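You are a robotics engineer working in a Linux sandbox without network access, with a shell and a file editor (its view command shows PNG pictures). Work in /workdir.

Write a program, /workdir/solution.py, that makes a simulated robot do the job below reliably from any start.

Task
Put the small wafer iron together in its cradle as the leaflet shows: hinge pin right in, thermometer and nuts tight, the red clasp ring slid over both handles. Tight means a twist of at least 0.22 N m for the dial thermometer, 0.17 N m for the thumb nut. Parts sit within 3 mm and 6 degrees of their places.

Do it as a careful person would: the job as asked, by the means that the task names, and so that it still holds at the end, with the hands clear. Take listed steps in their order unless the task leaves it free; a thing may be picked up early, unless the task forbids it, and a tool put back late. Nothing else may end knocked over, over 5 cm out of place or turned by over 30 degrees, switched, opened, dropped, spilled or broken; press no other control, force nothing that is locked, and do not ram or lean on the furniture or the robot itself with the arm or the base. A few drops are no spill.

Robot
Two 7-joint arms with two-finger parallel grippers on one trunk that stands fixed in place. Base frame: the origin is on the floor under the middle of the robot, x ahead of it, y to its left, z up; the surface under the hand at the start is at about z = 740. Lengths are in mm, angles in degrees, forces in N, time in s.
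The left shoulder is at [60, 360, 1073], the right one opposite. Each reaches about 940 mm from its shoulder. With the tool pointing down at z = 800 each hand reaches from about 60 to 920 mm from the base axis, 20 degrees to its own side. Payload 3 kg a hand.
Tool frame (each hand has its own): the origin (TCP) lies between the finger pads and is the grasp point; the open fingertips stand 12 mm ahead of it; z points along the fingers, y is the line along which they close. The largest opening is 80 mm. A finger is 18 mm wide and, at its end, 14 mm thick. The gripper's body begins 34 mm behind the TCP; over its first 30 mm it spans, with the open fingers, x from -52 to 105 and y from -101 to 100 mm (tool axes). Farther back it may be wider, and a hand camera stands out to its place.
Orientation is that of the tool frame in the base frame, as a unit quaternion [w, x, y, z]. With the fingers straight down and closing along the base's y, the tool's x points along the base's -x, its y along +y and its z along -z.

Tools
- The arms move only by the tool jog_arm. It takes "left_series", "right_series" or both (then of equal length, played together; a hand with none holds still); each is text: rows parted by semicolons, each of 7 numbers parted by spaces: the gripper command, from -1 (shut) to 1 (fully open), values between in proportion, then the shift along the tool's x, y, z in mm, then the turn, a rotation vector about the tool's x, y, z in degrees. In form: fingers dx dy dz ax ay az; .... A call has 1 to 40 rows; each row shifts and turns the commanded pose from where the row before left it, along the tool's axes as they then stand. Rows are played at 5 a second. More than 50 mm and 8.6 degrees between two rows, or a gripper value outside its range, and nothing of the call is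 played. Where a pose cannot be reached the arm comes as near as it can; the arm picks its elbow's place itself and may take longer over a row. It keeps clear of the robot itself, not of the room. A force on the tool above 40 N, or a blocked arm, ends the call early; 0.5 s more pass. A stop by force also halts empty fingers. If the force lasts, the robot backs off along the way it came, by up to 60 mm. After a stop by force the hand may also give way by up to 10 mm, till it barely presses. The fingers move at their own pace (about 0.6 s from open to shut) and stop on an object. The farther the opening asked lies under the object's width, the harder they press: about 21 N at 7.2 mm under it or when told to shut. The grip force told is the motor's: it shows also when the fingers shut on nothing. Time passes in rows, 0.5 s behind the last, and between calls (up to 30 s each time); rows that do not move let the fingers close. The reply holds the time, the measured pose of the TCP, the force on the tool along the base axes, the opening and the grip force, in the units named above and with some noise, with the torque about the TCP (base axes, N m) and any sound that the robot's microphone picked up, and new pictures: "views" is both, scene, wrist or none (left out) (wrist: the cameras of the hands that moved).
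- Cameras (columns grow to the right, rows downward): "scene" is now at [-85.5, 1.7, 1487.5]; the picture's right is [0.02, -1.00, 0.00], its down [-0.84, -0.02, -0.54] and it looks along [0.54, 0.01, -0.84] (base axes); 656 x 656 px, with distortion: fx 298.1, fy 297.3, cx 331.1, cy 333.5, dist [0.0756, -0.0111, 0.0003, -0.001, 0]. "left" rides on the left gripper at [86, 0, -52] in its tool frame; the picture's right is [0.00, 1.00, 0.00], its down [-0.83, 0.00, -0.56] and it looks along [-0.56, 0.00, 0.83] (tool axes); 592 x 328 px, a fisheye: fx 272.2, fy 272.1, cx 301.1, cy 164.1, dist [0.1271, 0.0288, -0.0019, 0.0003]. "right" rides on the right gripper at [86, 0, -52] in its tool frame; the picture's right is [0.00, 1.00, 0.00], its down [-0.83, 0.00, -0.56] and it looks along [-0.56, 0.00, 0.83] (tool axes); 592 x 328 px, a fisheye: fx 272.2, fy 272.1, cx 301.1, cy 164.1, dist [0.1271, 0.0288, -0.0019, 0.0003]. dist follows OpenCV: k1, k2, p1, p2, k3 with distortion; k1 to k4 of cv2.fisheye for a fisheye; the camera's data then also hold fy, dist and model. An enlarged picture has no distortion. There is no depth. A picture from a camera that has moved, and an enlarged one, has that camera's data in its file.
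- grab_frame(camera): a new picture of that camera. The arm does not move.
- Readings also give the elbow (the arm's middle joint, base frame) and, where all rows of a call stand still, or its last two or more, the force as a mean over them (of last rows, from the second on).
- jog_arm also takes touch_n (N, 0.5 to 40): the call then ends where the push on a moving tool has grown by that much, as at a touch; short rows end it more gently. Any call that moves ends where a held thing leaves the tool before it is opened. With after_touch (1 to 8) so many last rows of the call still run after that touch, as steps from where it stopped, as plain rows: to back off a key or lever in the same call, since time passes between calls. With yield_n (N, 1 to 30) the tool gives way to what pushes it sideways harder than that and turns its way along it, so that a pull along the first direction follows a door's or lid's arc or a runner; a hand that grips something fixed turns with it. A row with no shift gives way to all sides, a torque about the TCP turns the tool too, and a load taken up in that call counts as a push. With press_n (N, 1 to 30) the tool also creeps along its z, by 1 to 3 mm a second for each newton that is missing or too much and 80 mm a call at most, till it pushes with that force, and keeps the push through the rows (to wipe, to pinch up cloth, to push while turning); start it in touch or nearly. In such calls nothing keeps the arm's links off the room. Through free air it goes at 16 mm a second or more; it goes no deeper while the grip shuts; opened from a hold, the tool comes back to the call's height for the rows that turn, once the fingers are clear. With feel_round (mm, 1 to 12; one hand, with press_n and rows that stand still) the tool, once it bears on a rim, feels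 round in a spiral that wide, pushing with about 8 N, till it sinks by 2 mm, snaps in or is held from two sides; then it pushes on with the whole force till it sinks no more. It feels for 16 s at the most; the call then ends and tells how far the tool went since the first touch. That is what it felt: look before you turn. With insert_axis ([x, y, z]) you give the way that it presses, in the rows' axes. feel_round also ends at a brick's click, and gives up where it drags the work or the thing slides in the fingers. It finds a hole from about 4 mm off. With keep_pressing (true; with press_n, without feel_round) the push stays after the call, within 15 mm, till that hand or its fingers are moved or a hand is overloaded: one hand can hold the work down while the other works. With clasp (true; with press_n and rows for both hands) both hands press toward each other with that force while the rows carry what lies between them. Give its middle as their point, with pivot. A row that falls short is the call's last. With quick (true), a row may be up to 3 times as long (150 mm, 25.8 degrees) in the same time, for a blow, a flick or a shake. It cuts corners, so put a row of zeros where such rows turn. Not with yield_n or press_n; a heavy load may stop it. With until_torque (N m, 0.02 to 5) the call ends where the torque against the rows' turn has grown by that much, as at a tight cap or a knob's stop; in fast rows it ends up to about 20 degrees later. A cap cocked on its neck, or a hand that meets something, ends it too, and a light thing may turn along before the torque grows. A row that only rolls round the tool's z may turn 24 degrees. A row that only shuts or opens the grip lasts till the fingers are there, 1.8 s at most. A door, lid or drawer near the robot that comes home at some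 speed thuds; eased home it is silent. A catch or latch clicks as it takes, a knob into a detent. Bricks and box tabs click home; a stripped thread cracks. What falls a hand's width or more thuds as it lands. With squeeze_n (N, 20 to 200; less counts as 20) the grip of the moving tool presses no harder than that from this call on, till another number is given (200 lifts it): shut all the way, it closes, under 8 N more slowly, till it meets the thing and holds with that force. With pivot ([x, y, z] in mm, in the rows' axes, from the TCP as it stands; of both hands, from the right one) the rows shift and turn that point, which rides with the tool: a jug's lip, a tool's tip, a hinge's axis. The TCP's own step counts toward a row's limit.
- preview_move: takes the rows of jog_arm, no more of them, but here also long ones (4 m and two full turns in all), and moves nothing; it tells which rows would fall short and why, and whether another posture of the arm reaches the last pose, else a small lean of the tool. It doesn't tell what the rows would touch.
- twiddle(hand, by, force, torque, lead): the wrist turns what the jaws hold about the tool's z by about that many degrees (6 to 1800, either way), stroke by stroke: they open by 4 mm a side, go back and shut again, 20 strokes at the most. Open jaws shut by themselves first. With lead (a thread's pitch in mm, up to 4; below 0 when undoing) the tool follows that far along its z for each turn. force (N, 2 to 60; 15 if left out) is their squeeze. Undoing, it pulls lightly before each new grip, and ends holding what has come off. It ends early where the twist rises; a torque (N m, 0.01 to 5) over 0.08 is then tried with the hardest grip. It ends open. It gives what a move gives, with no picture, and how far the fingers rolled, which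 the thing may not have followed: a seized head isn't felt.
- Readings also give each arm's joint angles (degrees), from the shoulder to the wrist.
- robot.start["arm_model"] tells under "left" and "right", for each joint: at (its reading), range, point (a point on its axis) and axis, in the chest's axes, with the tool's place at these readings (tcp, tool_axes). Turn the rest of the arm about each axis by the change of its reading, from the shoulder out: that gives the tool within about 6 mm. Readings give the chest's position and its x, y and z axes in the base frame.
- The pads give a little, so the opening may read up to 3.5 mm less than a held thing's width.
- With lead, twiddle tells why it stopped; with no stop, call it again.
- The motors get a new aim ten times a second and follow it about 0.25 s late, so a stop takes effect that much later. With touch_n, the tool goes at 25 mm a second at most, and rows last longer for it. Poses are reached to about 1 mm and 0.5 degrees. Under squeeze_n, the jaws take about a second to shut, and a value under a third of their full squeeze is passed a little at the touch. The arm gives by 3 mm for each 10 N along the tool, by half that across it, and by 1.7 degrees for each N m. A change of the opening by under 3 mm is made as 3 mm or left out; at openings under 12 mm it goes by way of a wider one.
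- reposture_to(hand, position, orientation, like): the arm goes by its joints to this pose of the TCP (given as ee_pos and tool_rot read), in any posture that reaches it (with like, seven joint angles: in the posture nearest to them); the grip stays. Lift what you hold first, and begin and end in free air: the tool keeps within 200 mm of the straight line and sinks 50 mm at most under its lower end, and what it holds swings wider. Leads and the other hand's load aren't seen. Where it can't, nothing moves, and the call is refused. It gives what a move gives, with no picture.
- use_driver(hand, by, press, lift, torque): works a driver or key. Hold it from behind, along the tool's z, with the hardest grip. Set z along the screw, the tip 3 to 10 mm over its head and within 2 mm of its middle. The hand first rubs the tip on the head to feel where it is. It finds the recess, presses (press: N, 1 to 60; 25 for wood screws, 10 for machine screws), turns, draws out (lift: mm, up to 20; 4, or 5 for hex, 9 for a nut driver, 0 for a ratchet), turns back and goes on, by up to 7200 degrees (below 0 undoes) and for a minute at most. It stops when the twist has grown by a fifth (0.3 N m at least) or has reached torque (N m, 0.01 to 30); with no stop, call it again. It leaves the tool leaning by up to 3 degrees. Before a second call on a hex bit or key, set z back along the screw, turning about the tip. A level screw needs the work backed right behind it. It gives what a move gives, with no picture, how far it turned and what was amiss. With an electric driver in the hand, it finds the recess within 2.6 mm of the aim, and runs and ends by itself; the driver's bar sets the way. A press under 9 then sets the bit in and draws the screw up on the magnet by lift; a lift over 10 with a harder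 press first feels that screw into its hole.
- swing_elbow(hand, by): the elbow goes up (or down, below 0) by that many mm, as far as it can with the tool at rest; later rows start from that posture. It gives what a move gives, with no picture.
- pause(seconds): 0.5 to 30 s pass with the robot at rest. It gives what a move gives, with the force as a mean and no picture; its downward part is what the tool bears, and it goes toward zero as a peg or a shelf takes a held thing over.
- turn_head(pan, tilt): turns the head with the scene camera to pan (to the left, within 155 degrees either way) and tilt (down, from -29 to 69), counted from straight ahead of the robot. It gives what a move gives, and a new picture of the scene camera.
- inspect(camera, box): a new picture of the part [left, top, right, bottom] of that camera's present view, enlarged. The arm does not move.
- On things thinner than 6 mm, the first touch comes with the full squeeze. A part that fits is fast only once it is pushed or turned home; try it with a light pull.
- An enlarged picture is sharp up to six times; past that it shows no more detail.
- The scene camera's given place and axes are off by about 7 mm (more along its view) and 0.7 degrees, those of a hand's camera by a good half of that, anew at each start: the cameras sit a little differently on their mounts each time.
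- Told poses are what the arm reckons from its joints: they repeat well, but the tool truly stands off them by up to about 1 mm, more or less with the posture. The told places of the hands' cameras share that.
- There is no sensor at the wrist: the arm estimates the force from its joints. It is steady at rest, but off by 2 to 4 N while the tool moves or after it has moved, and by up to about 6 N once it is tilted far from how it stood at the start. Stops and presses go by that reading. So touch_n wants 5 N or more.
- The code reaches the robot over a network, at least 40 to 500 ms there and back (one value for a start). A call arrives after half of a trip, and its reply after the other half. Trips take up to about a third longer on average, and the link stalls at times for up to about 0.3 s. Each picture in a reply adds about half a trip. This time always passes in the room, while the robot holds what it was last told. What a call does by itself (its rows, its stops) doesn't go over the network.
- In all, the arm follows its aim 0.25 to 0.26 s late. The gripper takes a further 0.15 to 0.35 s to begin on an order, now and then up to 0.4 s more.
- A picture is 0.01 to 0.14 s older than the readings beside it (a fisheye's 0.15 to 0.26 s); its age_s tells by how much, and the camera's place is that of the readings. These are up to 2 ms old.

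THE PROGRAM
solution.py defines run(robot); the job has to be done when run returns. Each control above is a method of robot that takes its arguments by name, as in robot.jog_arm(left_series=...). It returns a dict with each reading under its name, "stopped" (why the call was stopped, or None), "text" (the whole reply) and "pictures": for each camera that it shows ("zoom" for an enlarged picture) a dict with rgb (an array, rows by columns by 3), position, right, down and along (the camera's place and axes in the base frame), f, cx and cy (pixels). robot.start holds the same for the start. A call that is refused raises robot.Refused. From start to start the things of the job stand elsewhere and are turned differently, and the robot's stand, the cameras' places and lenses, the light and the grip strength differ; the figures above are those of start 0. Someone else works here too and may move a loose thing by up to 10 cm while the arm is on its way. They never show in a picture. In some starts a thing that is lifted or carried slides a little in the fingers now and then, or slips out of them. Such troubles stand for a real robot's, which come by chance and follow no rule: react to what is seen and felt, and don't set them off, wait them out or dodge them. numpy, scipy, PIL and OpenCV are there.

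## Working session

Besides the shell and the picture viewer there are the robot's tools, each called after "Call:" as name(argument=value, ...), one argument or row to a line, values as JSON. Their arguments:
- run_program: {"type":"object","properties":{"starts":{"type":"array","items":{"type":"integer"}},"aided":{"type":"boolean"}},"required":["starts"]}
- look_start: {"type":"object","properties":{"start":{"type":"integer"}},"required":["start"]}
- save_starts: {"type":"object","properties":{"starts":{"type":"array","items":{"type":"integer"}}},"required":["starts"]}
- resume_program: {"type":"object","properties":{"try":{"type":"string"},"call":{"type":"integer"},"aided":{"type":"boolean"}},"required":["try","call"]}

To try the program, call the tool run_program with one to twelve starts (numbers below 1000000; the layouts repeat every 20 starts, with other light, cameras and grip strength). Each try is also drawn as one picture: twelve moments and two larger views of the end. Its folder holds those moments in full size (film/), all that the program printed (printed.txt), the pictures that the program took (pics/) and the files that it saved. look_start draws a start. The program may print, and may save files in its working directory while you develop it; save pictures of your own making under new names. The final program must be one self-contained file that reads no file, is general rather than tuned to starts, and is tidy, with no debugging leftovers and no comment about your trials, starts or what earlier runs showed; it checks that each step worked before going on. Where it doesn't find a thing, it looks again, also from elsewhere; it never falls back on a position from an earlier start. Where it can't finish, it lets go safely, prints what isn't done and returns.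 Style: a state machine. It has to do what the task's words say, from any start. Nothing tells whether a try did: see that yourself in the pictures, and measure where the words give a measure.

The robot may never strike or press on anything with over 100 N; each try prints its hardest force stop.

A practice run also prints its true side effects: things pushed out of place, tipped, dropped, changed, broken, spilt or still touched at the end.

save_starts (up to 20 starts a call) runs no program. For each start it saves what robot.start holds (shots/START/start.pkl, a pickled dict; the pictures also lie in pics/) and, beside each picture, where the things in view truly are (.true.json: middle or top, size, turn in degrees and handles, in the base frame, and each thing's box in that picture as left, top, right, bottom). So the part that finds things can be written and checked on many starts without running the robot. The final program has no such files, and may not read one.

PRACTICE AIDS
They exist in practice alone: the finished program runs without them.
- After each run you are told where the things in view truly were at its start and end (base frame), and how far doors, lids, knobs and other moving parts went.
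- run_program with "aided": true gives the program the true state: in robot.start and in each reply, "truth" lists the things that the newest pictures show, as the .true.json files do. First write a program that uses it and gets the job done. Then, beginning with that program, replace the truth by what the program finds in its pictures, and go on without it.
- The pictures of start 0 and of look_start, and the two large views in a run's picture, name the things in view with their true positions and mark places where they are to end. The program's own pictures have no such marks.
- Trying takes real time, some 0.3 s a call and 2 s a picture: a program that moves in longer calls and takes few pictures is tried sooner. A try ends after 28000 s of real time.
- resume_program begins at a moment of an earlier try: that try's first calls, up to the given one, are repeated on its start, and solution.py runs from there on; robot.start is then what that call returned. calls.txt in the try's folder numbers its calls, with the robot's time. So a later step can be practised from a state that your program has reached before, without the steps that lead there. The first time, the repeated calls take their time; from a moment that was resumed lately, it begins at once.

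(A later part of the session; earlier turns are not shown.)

View /tmp/a.png

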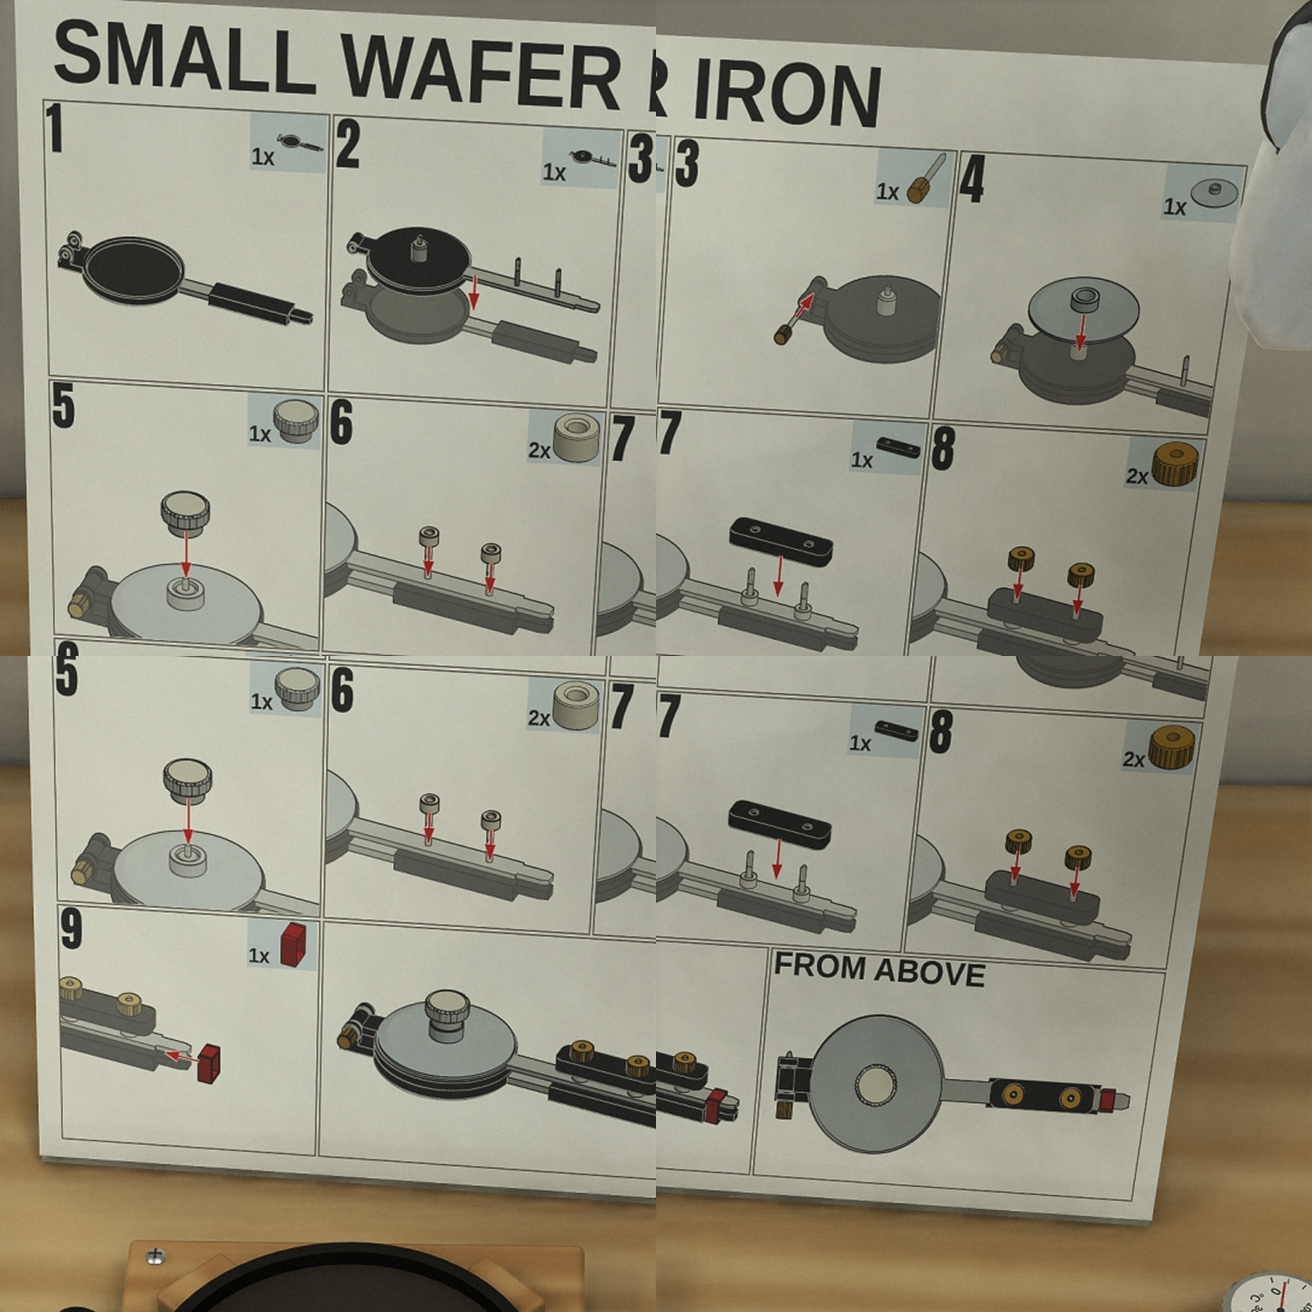

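View /tmp/b.png

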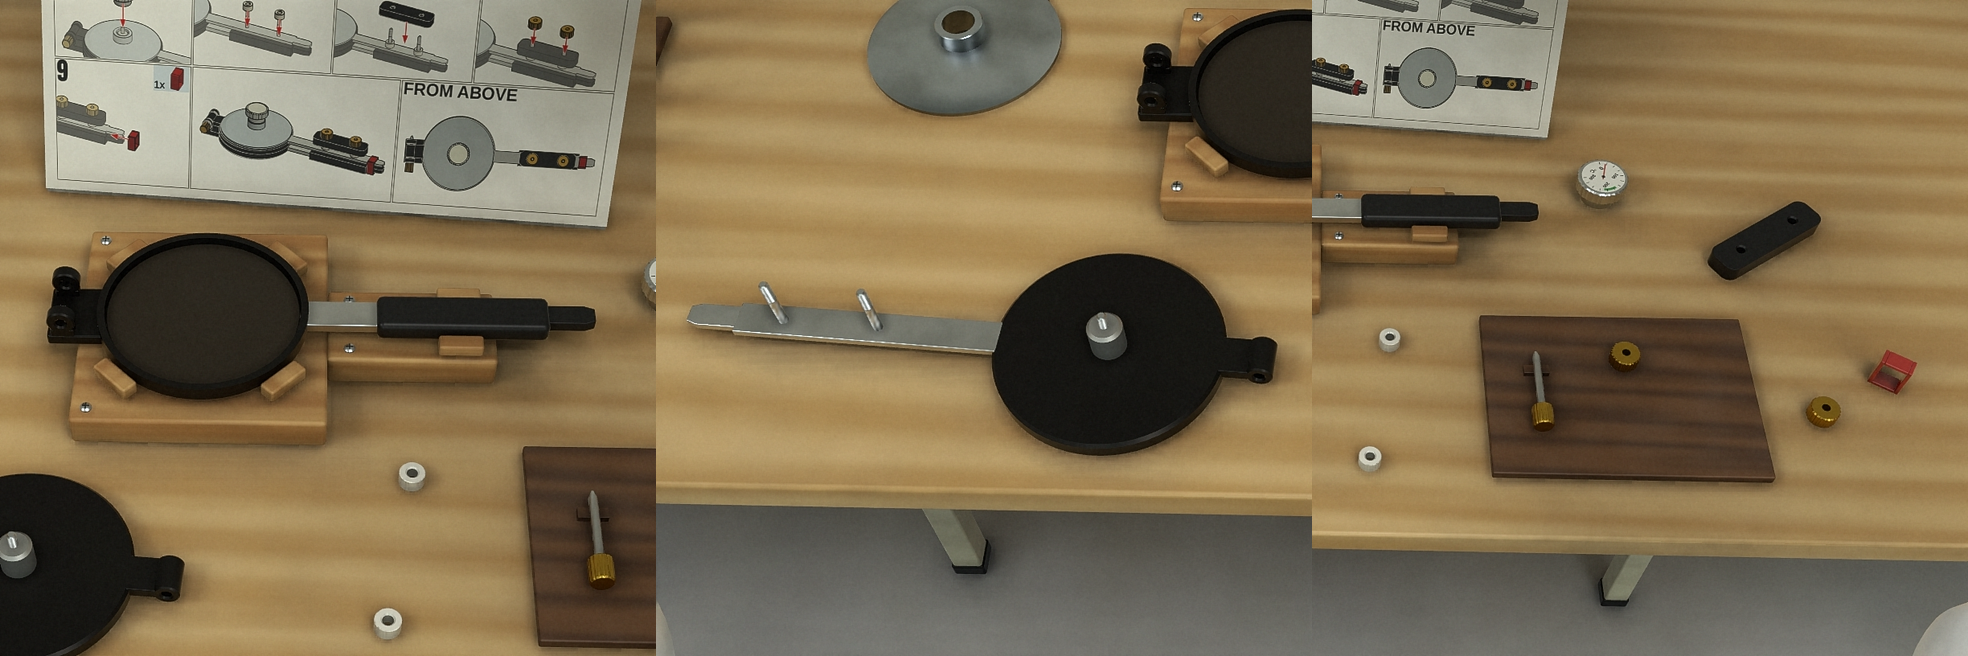

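```bash
cd /workdir; python3 - <<'E'
import json
names=['small iron lower half','upper baking plate','heat cover','hinge pin','iron parts board','dial thermometer','heat spacer','handle grip','thumb nut','clasp ring','leaflet']
D={}
for s in range(20):
    seen={}
    for c in ['scene','left','right']:
        d=json.load(open(f'shots/{s}/pics/000_{c}.true.json'))
        for t in d['things']:
            if 'size' not in t: 
                if c=='scene':print(s,t)
                continue
            seen[(t['name'],tuple(t['centre']))]=t
    D[s]=seen
allnames=set(n for s in D for n,c in D[s])
print(allnames)
for n in names:
    print('==',n, set(tuple(t['size']) for s in D for (m,c),t in D[s].items() if m==n))
    for s in D:
        print(s,'  '.join('%d,%d,%d y%d%s'%(*c,t['yaw'],' T%d'%t['tilt'] if t['tilt'] else '') for (m,c),t in D[s].items() if m==n),end=' | ')
    print()
for s in D:
    print(s,[(m,c) for (m,c),t in D[s].items() if m not in names])
E
```

```text
2 {'name': 'take-home box lid flap', 'centre': [502.0, -672.0, 741.0], 'handles': [[502.0, -662.0, 741.0]], 'moves': 'turns', 'axis': [1.0, 0.0, 0.0], 'pivot': [502.0, -689.0, 741.0], 'now': 0.0, 'shut_open': [90.0, 0.0], 'box': [495, 280, 524, 317]}
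3 {'name': 'take-home box lid flap', 'centre': [502.0, -622.0, 741.0], 'handles': [[502.0, -612.0, 741.0]], 'moves': 'turns', 'axis': [1.0, 0.0, 0.0], 'pivot': [502.0, -639.0, 741.0], 'now': 0.0, 'shut_open': [90.0, 0.0], 'box': [478, 291, 505, 327]}
5 {'name': 'take-home box lid flap', 'centre': [602.0, -622.0, 741.0], 'handles': [[602.0, -612.0, 741.0]], 'moves': 'turns', 'axis': [1.0, 0.0, 0.0], 'pivot': [602.0, -639.0, 741.0], 'now': 0.0, 'shut_open': [90.0, 0.0], 'box': [546, 276, 575, 318]}
13 {'name': 'take-home box lid flap', 'centre': [602.0, -572.0, 741.0], 'handles': [[602.0, -562.0, 741.0]], 'moves': 'turns', 'axis': [1.0, 0.0, 0.0], 'pivot': [602.0, -589.0, 741.0], 'now': 0.0, 'shut_open': [90.0, 0.0], 'box': [503, 348, 535, 388]}
16 {'name': 'take-home box lid flap', 'centre': [602.0, -672.0, 741.0], 'handles': [[602.0, -662.0, 741.0]], 'moves': 'turns', 'axis': [1.0, 0.0, 0.0], 'pivot': [602.0, -689.0, 741.0], 'now': 0.0, 'shut_open': [90.0, 0.0], 'box': [502, 340, 533, 374]}
18 {'name': 'take-home box lid flap', 'centre': [552.0, -572.0, 741.0], 'handles': [[552.0, -562.0, 741.0]], 'moves': 'turns', 'axis': [1.0, 0.0, 0.0], 'pivot': [552.0, -589.0, 741.0], 'now': 0.0, 'shut_open': [90.0, 0.0], 'box': [457, 319, 480, 350]}
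19 {'name': 'take-home box lid flap', 'centre': [502.0, -722.0, 741.0], 'handles': [[502.0, -712.0, 741.0]], 'moves': 'turns', 'axis': [1.0, 0.0, 0.0], 'pivot': [502.0, -739.0, 741.0], 'now': 0.0, 'shut_open': [90.0, 0.0], 'box': [487, 284, 521, 320]}
{'burner cup', 'leaflet', 'heat spacer', 'iron parts board', 'pan support', 'clasp ring', 'thumb nut', 'handle grip', 'small iron lower half', 'burner cap', 'dial thermometer', 'upper baking plate', 'heat cover', 'hinge pin'}
== small iron lower half {(371.0, 143.0, 29.0)}
0 592,-5,779 y-90 | 1 592,-105,779 y-90 | 2 592,-55,779 y-90 | 3 592,-5,779 y-90 | 4 542,45,779 y-90 | 5 692,-5,779 y-90 | 6 742,45,779 y-90 | 7 742,-5,779 y-90 | 8 542,95,779 y-90 | 9 642,95,779 y-90 | 10 692,-5,779 y-90 | 11 742,-105,779 y-90 | 12 542,-105,779 y-90 | 13 692,45,779 y-90 | 14 642,-105,779 y-90 | 15 642,-55,779 y-90 | 16 692,-55,779 y-90 | 17 592,45,779 y-90 | 18 642,45,779 y-90 | 19 592,-105,779 y-90 | 
== upper baking plate {(368.0, 143.0, 51.0)}
0 404,263,766 y86 | 1 407,176,766 y98 | 2 402,94,766 y-93 | 3 415,167,766 y-88 | 4 342,265,766 y-80 | 5 485,297,766 y101 | 6 550,193,766 y-91 | 7 542,263,766 y101 | 8 350,230,766 y-87 | 9 459,324,766 y-95 | 10 519,160,766 y-90 | 11 524,-24,766 y100 | 12 334,28,766 y-102 | 13 531,185,766 y-90 | 14 413,116,766 y93 | 15 417,190,766 y-105 | 16 483,225,766 y79 | 17 415,173,766 y-88 | 18 470,193,766 y-90 | 19 378,13,766 y-88 | 
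== heat cover {(135.0, 135.0, 22.0)}
0 663,318,751 y-4 | 1 610,190,751 y-96 | 2 599,321,751 y147 | 3 616,278,751 y-52 | 4 556,345,751 y155 | 5 715,232,751 y63 | 6 777,365,751 y88 | 7 741,372,751 y-174 | 8 579,509,751 y-90 | 9 664,363,751 y90 | 10 731,300,751 y-75 | 11 851,227,751 y51 | 12 688,202,751 y178 | 13 734,421,751 y17 | 14 651,149,751 y147 | 15 699,252,751 y-68 | 16 687,310,751 y94 | 17 690,332,751 y6 | 18 751,359,751 y88 | 19 573,210,751 y-54 | 
== hinge pin {(15.0, 15.0, 70.0)}
0 424,-180,756 y-90 T90 | 1 411,-259,756 y-85 T90 | 2 412,-226,756 y-88 T90 | 3 424,-180,756 y-90 T90 | 4 374,-130,756 y-90 T90 | 5 503,-160,756 y-90 T90 | 6 550,-89,756 y-87 T90 | 7 563,-173,756 y-96 T90 | 8 360,-45,756 y-92 T90 | 9 446,-75,756 y-87 T90 | 10 497,-168,756 y-85 T90 | 11 561,-317,756 y-92 T90 | 12 357,-294,756 y-87 T90 | 13 526,-121,756 y-89 T90 | 14 449,-315,756 y-89 T90 | 15 462,-186,756 y-88 T90 | 16 524,-230,756 y-90 T90 | 17 424,-123,756 y-95 T90 | 18 455,-118,756 y-88 T90 | 19 412,-278,756 y-93 T90 | 
== iron parts board {(210.0, 150.0, 13.0)}
0 427,-245,746 y-90 | 1 420,-324,746 y-85 | 2 417,-291,746 y-88 | 3 427,-245,746 y-90 | 4 377,-195,746 y-90 | 5 506,-225,746 y-90 | 6 556,-154,746 y-87 | 7 560,-238,746 y-96 | 8 362,-110,746 y-92 | 9 452,-140,746 y-87 | 10 506,-233,746 y-85 | 11 562,-382,746 y-92 | 12 363,-358,746 y-87 | 13 529,-186,746 y-89 | 14 453,-380,746 y-89 | 15 467,-251,746 y-88 | 16 527,-295,746 y-90 | 17 421,-188,746 y-95 | 18 460,-183,746 y-88 | 19 412,-343,746 y-93 | 
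== dial thermometer {(43.0, 43.0, 24.0)}
0 643,-254,752 y140 | 1 754,-280,752 y-158 | 2 689,-359,752 y32 | 3 555,-271,752 y15 | 4 535,-192,752 y-38 | 5 730,-277,752 y-58 | 6 801,-189,752 y-107 | 7 852,-284,752 y-124 | 8 486,-240,752 y91 | 9 735,-159,752 y90 | 10 638,-270,752 y-115 | 11 765,-408,752 y151 | 12 525,-345,752 y-134 | 13 755,-225,752 y159 | 14 637,-345,752 y111 | 15 712,-331,752 y79 | 16 754,-353,752 y-31 | 17 660,-230,752 y63 | 18 711,-188,752 y102 | 19 599,-377,752 y-70 | 
== heat spacer {(16.0, 16.0, 10.0)}
0 364,-48,745 y-113  477,-66,745 y-14 | 1 677,-170,745 y-20  426,-107,745 y28 | 2 437,-149,745 y-87  339,-385,749 y-157 T41 | 3 373,-141,753 y-100  405,-435,745 y57 | 4 435,-3,745 y82  471,-186,745 y-83 | 5 799,-258,745 y-61  488,-374,745 y83 | 6 665,-185,745 y122  586,-322,745 y-111 | 7 484,-259,753 y-162  605,7,745 y-14 | 8 477,29,745 y-25  467,-136,745 y-115 | 9 670,-107,745 y171  421,61,745 y-75 | 10 518,-92,745 y-112  572,-295,753 y163 | 11 805,-155,745 y174  792,-237,745 y108 | 12 411,-495,745 y103  477,-142,745 y65 | 13 457,-33,745 y78  483,-359,745 y63 | 14 539,-160,745 y102  528,-457,753 y-46 | 15 798,-386,745 y1  536,-274,753 y158 | 16 564,-72,745 y132  671,-388,745 y-150 | 17 426,-91,753 y-2  470,-45,745 y-160 | 18 714,-11,745 y-10  370,165,745 y21 | 19 548,-271,745 y-45  476,-357,753 y163 | 
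== handle grip {(108.0, 30.0, 14.0)}
0 588,-388,747 y124 | 1 602,-399,747 y96 | 2 574,-353,747 y-82 | 3 631,-347,747 y11 | 4 333,2,747 y92 | 5 534,15,747 y-76 | 6 908,-318,747 y31 | 7 723,-336,747 y-68 | 8 562,-70,747 y-14 | 9 760,-276,747 y114 | 10 667,-369,747 y163 | 11 693,-384,747 y93 | 12 531,-472,747 y57 | 13 777,-294,747 y-179 | 14 705,-429,747 y-11 | 15 609,-381,747 y-97 | 16 531,-135,747 y14 | 17 569,-257,747 y-87 | 18 642,-311,747 y-22 | 19 681,-463,747 y90 | 
== thumb nut {(22.0, 22.0, 12.0)}
0 457,-250,754 y-90  413,-399,746 y157 | 1 450,-326,754 y-85  487,-408,754 y-44 | 2 455,-267,754 y-12  518,-489,746 y9 | 3 441,-288,754 y32  426,-357,751 y-176 T29 | 4 381,-168,754 y37  436,-252,754 y4 | 5 535,-230,754 y-90  537,-311,754 y-132 | 6 611,-153,754 y41  606,-261,752 y77 T43 | 7 567,-273,754 y35  635,-390,746 y-162 | 8 368,-172,754 y86  476,-327,746 y-106 | 9 471,-160,754 y105  514,-201,754 y-75 | 10 518,-274,754 y62  532,-325,754 y-100 | 11 606,-420,754 y35  556,-491,752 y94 T39 | 12 367,-392,754 y-2  379,-554,746 y-120 | 13 545,-197,754 y-134  577,-248,754 y-89 | 14 493,-368,754 y-76  473,-473,754 y-111 | 15 497,-254,754 y-88  525,-362,750 y158 T27 | 16 557,-300,754 y-90  645,-343,746 y86 | 17 472,-201,754 y-68  469,-334,746 y-123 | 18 490,-187,754 y-88  509,-223,754 y-177 | 19 434,-370,754 y23  454,-505,746 y168 | 
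== clasp ring {(14.0, 24.0, 27.0)}
0 447,-456,754 y148 | 1 450,-501,754 y122 | 2 431,-516,754 y176 | 3 329,-262,754 y-164 | 4 293,-386,754 y-2 | 5 609,-412,754 y130 | 6 698,-252,754 y-142 | 7 587,-422,754 y125 | 8 385,-333,754 y-178 | 9 545,-365,754 y-32 | 10 410,-306,747 y172 T90 | 11 458,-428,747 y167 T90 | 12 296,-549,754 y128 | 13 593,-422,754 y-3 | 14 384,-462,762 y-75 | 15 414,-432,754 y19 | 16 422,-380,754 y-71 | 17 362,-391,754 y-40 | 18 388,-347,754 y-48 | 19 413,-443,762 y88 | 
== leaflet {(420.0, 193.0, 265.0)}
0 823,-14,873 y-95 | 1 835,-11,873 y-94 | 2 851,46,873 y-82 | 3 847,-61,873 y-96 | 4 795,141,873 y-81 | 5 959,-17,873 y-96 | 6  | 7  | 8 747,139,873 y-93 | 9 892,150,873 y-102 | 10  | 11  | 12 761,-144,873 y-87 | 13 925,-23,873 y-96 | 14  | 15  | 16  | 17 824,-34,873 y-91 | 18  | 19 821,-78,873 y-78 | 
0 [('pan support', (582.0, 577.0, 775.0)), ('pan support', (622.0, 577.0, 775.0)), ('pan support', (542.0, 577.0, 775.0))]
1 []
2 []
3 []
4 []
5 []
6 []
7 [('burner cap', (562.0, 535.0, 748.0)), ('pan support', (692.0, 577.0, 775.0)), ('pan support', (732.0, 577.0, 775.0)), ('burner cup', (617.0, 605.0, 766.0))]
8 []
9 [('pan support', (592.0, 677.0, 775.0)), ('pan support', (632.0, 677.0, 775.0)), ('pan support', (672.0, 677.0, 775.0))]
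10 []
11 []
12 []
13 []
14 []
15 [('pan support', (632.0, 527.0, 775.0)), ('pan support', (592.0, 527.0, 775.0)), ('pan support', (672.0, 527.0, 775.0))]
16 []
17 []
18 [('burner cap', (462.0, 585.0, 748.0))]
19 []
```

```bash
cd /workdir; python3 - <<'E'
import pickle, numpy as np
from PIL import Image, ImageDraw
for half in range(2):
    W=Image.new('RGB',(656*2+600,0+ 250*5*3//2))
    W=Image.new('RGB',(984*2,375*5))
    for i in range(10):
        s=half*10+i
        st=pickle.load(open(f'shots/{s}/start.pkl','rb'))
        im=Image.fromarray(st['pictures']['scene']['rgb']).crop((0,140,656,390)).resize((984,375),Image.LANCZOS)
        ImageDraw.Draw(im).text((5,5),str(s),fill=(255,0,0),font_size=24)
        W.paste(im,(984*(i%2),375*(i//2)))
        print(s,st['left_ee_pos'],st['right_ee_pos'],st['head pan, tilt'],st['chest position'],st['pictures']['scene']['position'],st['left_tool_rot'],st['right_tool_rot'])
    W.save(f'/tmp/l{half}.png')
E
```

```text
0 [583.6, 250.4, 1083.4] [614.9, -266.9, 1030.0] [1.2, 57.1] [0.1, -0.0, 1073.2] [ -85.5    1.7 1487.5] [0.0, 0.0, 1.0, 0.001] [-0.001, -0.001, 1.0, 0.0]
1 [578.9, 38.8, 1028.1] [461.5, -295.5, 1004.2] [-2.9, 51.5] [0.2, 0.0, 1073.1] [ -78.8   -4.4 1496. ] [0.0, -0.001, 1.0, 0.0] [0.0, -0.001, 1.0, 0.0]
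2 [479.5, 72.6, 1002.7] [552.1, -381.0, 1016.7] [-3.9, 58.1] [-0.1, -0.0, 1073.0] [ -91.1   -5.  1492.8] [0.0, 0.0, 1.0, 0.0] [0.001, 0.0, 1.0, 0.0]
3 [511.7, 90.7, 1023.6] [587.4, -360.3, 1047.5] [-2.9, 56.5] [-0.0, 0.2, 1073.2] [ -89.    -3.9 1494.9] [0.0, -0.001, 1.0, 0.001] [-0.001, -0.001, 1.0, 0.0]
4 [627.0, 245.9, 1059.6] [635.7, -269.2, 1046.0] [3.4, 48.4] [0.1, -0.1, 1072.9] [ -80.3    4.9 1506.2] [0.0, 0.0, 1.0, 0.0] [0.0, 0.0, 1.0, 0.0]
5 [592.8, 143.5, 1027.0] [575.7, -373.5, 1056.8] [5.4, 56.9] [0.1, 0.2, 1073.0] [ -89.8    7.  1494.5] [-0.001, -0.001, 1.0, 0.0] [0.0, 0.0, 1.0, 0.0]
6 [507.4, 164.9, 1072.1] [545.3, -206.0, 1001.1] [3.6, 50.7] [0.0, 0.1, 1073.0] [ -82.7    5.2 1502.8] [0.0, 0.0, 1.0, -0.001] [0.0, 0.0, 1.0, 0.0]
7 [572.3, 283.7, 1013.4] [538.1, -294.0, 1047.1] [0.9, 47.1] [-0.1, -0.2, 1072.9] [-7.8800e+01  1.3000e+00  1.5081e+03] [0.0, 0.001, 1.0, 0.0] [0.0, 0.0, 1.0, 0.0]
8 [516.9, 295.1, 1084.5] [490.4, -171.7, 1025.3] [10.2, 49.0] [0.0, 0.0, 1073.1] [ -82.    14.7 1505.3] [0.0, -0.002, 1.0, 0.0] [0.0, 0.0, 1.0, 0.0]
9 [598.0, 351.6, 1036.8] [528.8, -183.9, 1059.2] [6.5, 45.2] [-0.1, 0.2, 1073.0] [ -77.6    9.8 1510.9] [0.001, 0.0, 1.0, 0.0] [0.0, -0.001, 1.0, 0.0]
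10 [520.2, 141.2, 1084.3] [504.0, -223.1, 1047.3] [-1.6, 45.5] [0.2, -0.1, 1073.0] [ -77.4   -2.4 1510.4] [0.0, 0.0, 1.0, 0.0] [0.0, -0.001, 1.0, 0.0]
11 [408.5, 39.2, 1069.4] [548.1, -363.8, 1014.6] [-8.5, 41.9] [-0.0, -0.0, 1073.2] [ -75.2  -13.3 1516. ] [0.0, 0.0, 1.0, 0.0] [0.0, -0.001, 1.0, 0.0]
12 [408.4, 42.2, 1053.0] [417.9, -305.6, 1020.3] [-15.3, 58.4] [0.2, 0.0, 1072.7] [ -93.8  -19.2 1492.5] [0.0, 0.0, 1.0, 0.0] [0.0, -0.002, 1.0, -0.002]
13 [652.8, 236.2, 1032.7] [563.8, -321.3, 1088.9] [1.4, 43.8] [0.1, 0.0, 1073.0] [ -75.9    2.1 1513. ] [0.0, 0.0, 1.0, 0.0] [0.0, 0.0, 1.0, 0.0]
14 [480.6, 64.3, 1041.1] [388.5, -374.2, 1100.4] [-8.0, 51.8] [-0.1, 0.1, 1073.0] [ -84.4  -11.2 1501.4] [0.0, 0.0, 1.0, 0.0] [-0.001, -0.001, 1.0, 0.0]
15 [631.0, 216.7, 1106.0] [507.2, -270.4, 1051.0] [0.8, 51.3] [-0.1, -0.2, 1072.9] [-8.2800e+01  1.1000e+00  1.5015e+03] [0.0, 0.0, 1.0, 0.0] [0.0, -0.001, 1.0, 0.0]
16 [551.1, 99.0, 1102.2] [573.1, -393.6, 1088.4] [1.3, 45.5] [0.1, 0.1, 1073.0] [ -77.4    2.  1510.5] [0.0, -0.001, 1.0, 0.0] [0.001, 0.0, 1.0, 0.0]
17 [539.0, 190.1, 1015.1] [535.1, -217.1, 1061.7] [-0.3, 47.6] [0.1, 0.0, 1072.9] [-7.9300e+01 -5.0000e-01  1.5074e+03] [0.0, 0.0, 1.0, 0.0] [0.0, 0.0, 1.0, 0.0]
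18 [504.5, 245.0, 1009.2] [576.8, -228.9, 1007.1] [-1.2, 50.5] [-0.1, 0.1, 1072.7] [ -82.3   -1.7 1503.1] [0.0, 0.0, 1.0, 0.0] [-0.001, 0.0, 1.0, 0.0]
19 [483.4, 42.4, 1033.6] [534.5, -441.8, 1004.4] [-11.0, 52.7] [-0.1, -0.1, 1072.9] [ -86.1  -15.2 1500.1] [0.0, -0.001, 1.0, 0.0] [0.0, 0.0, 1.0, 0.0]
```

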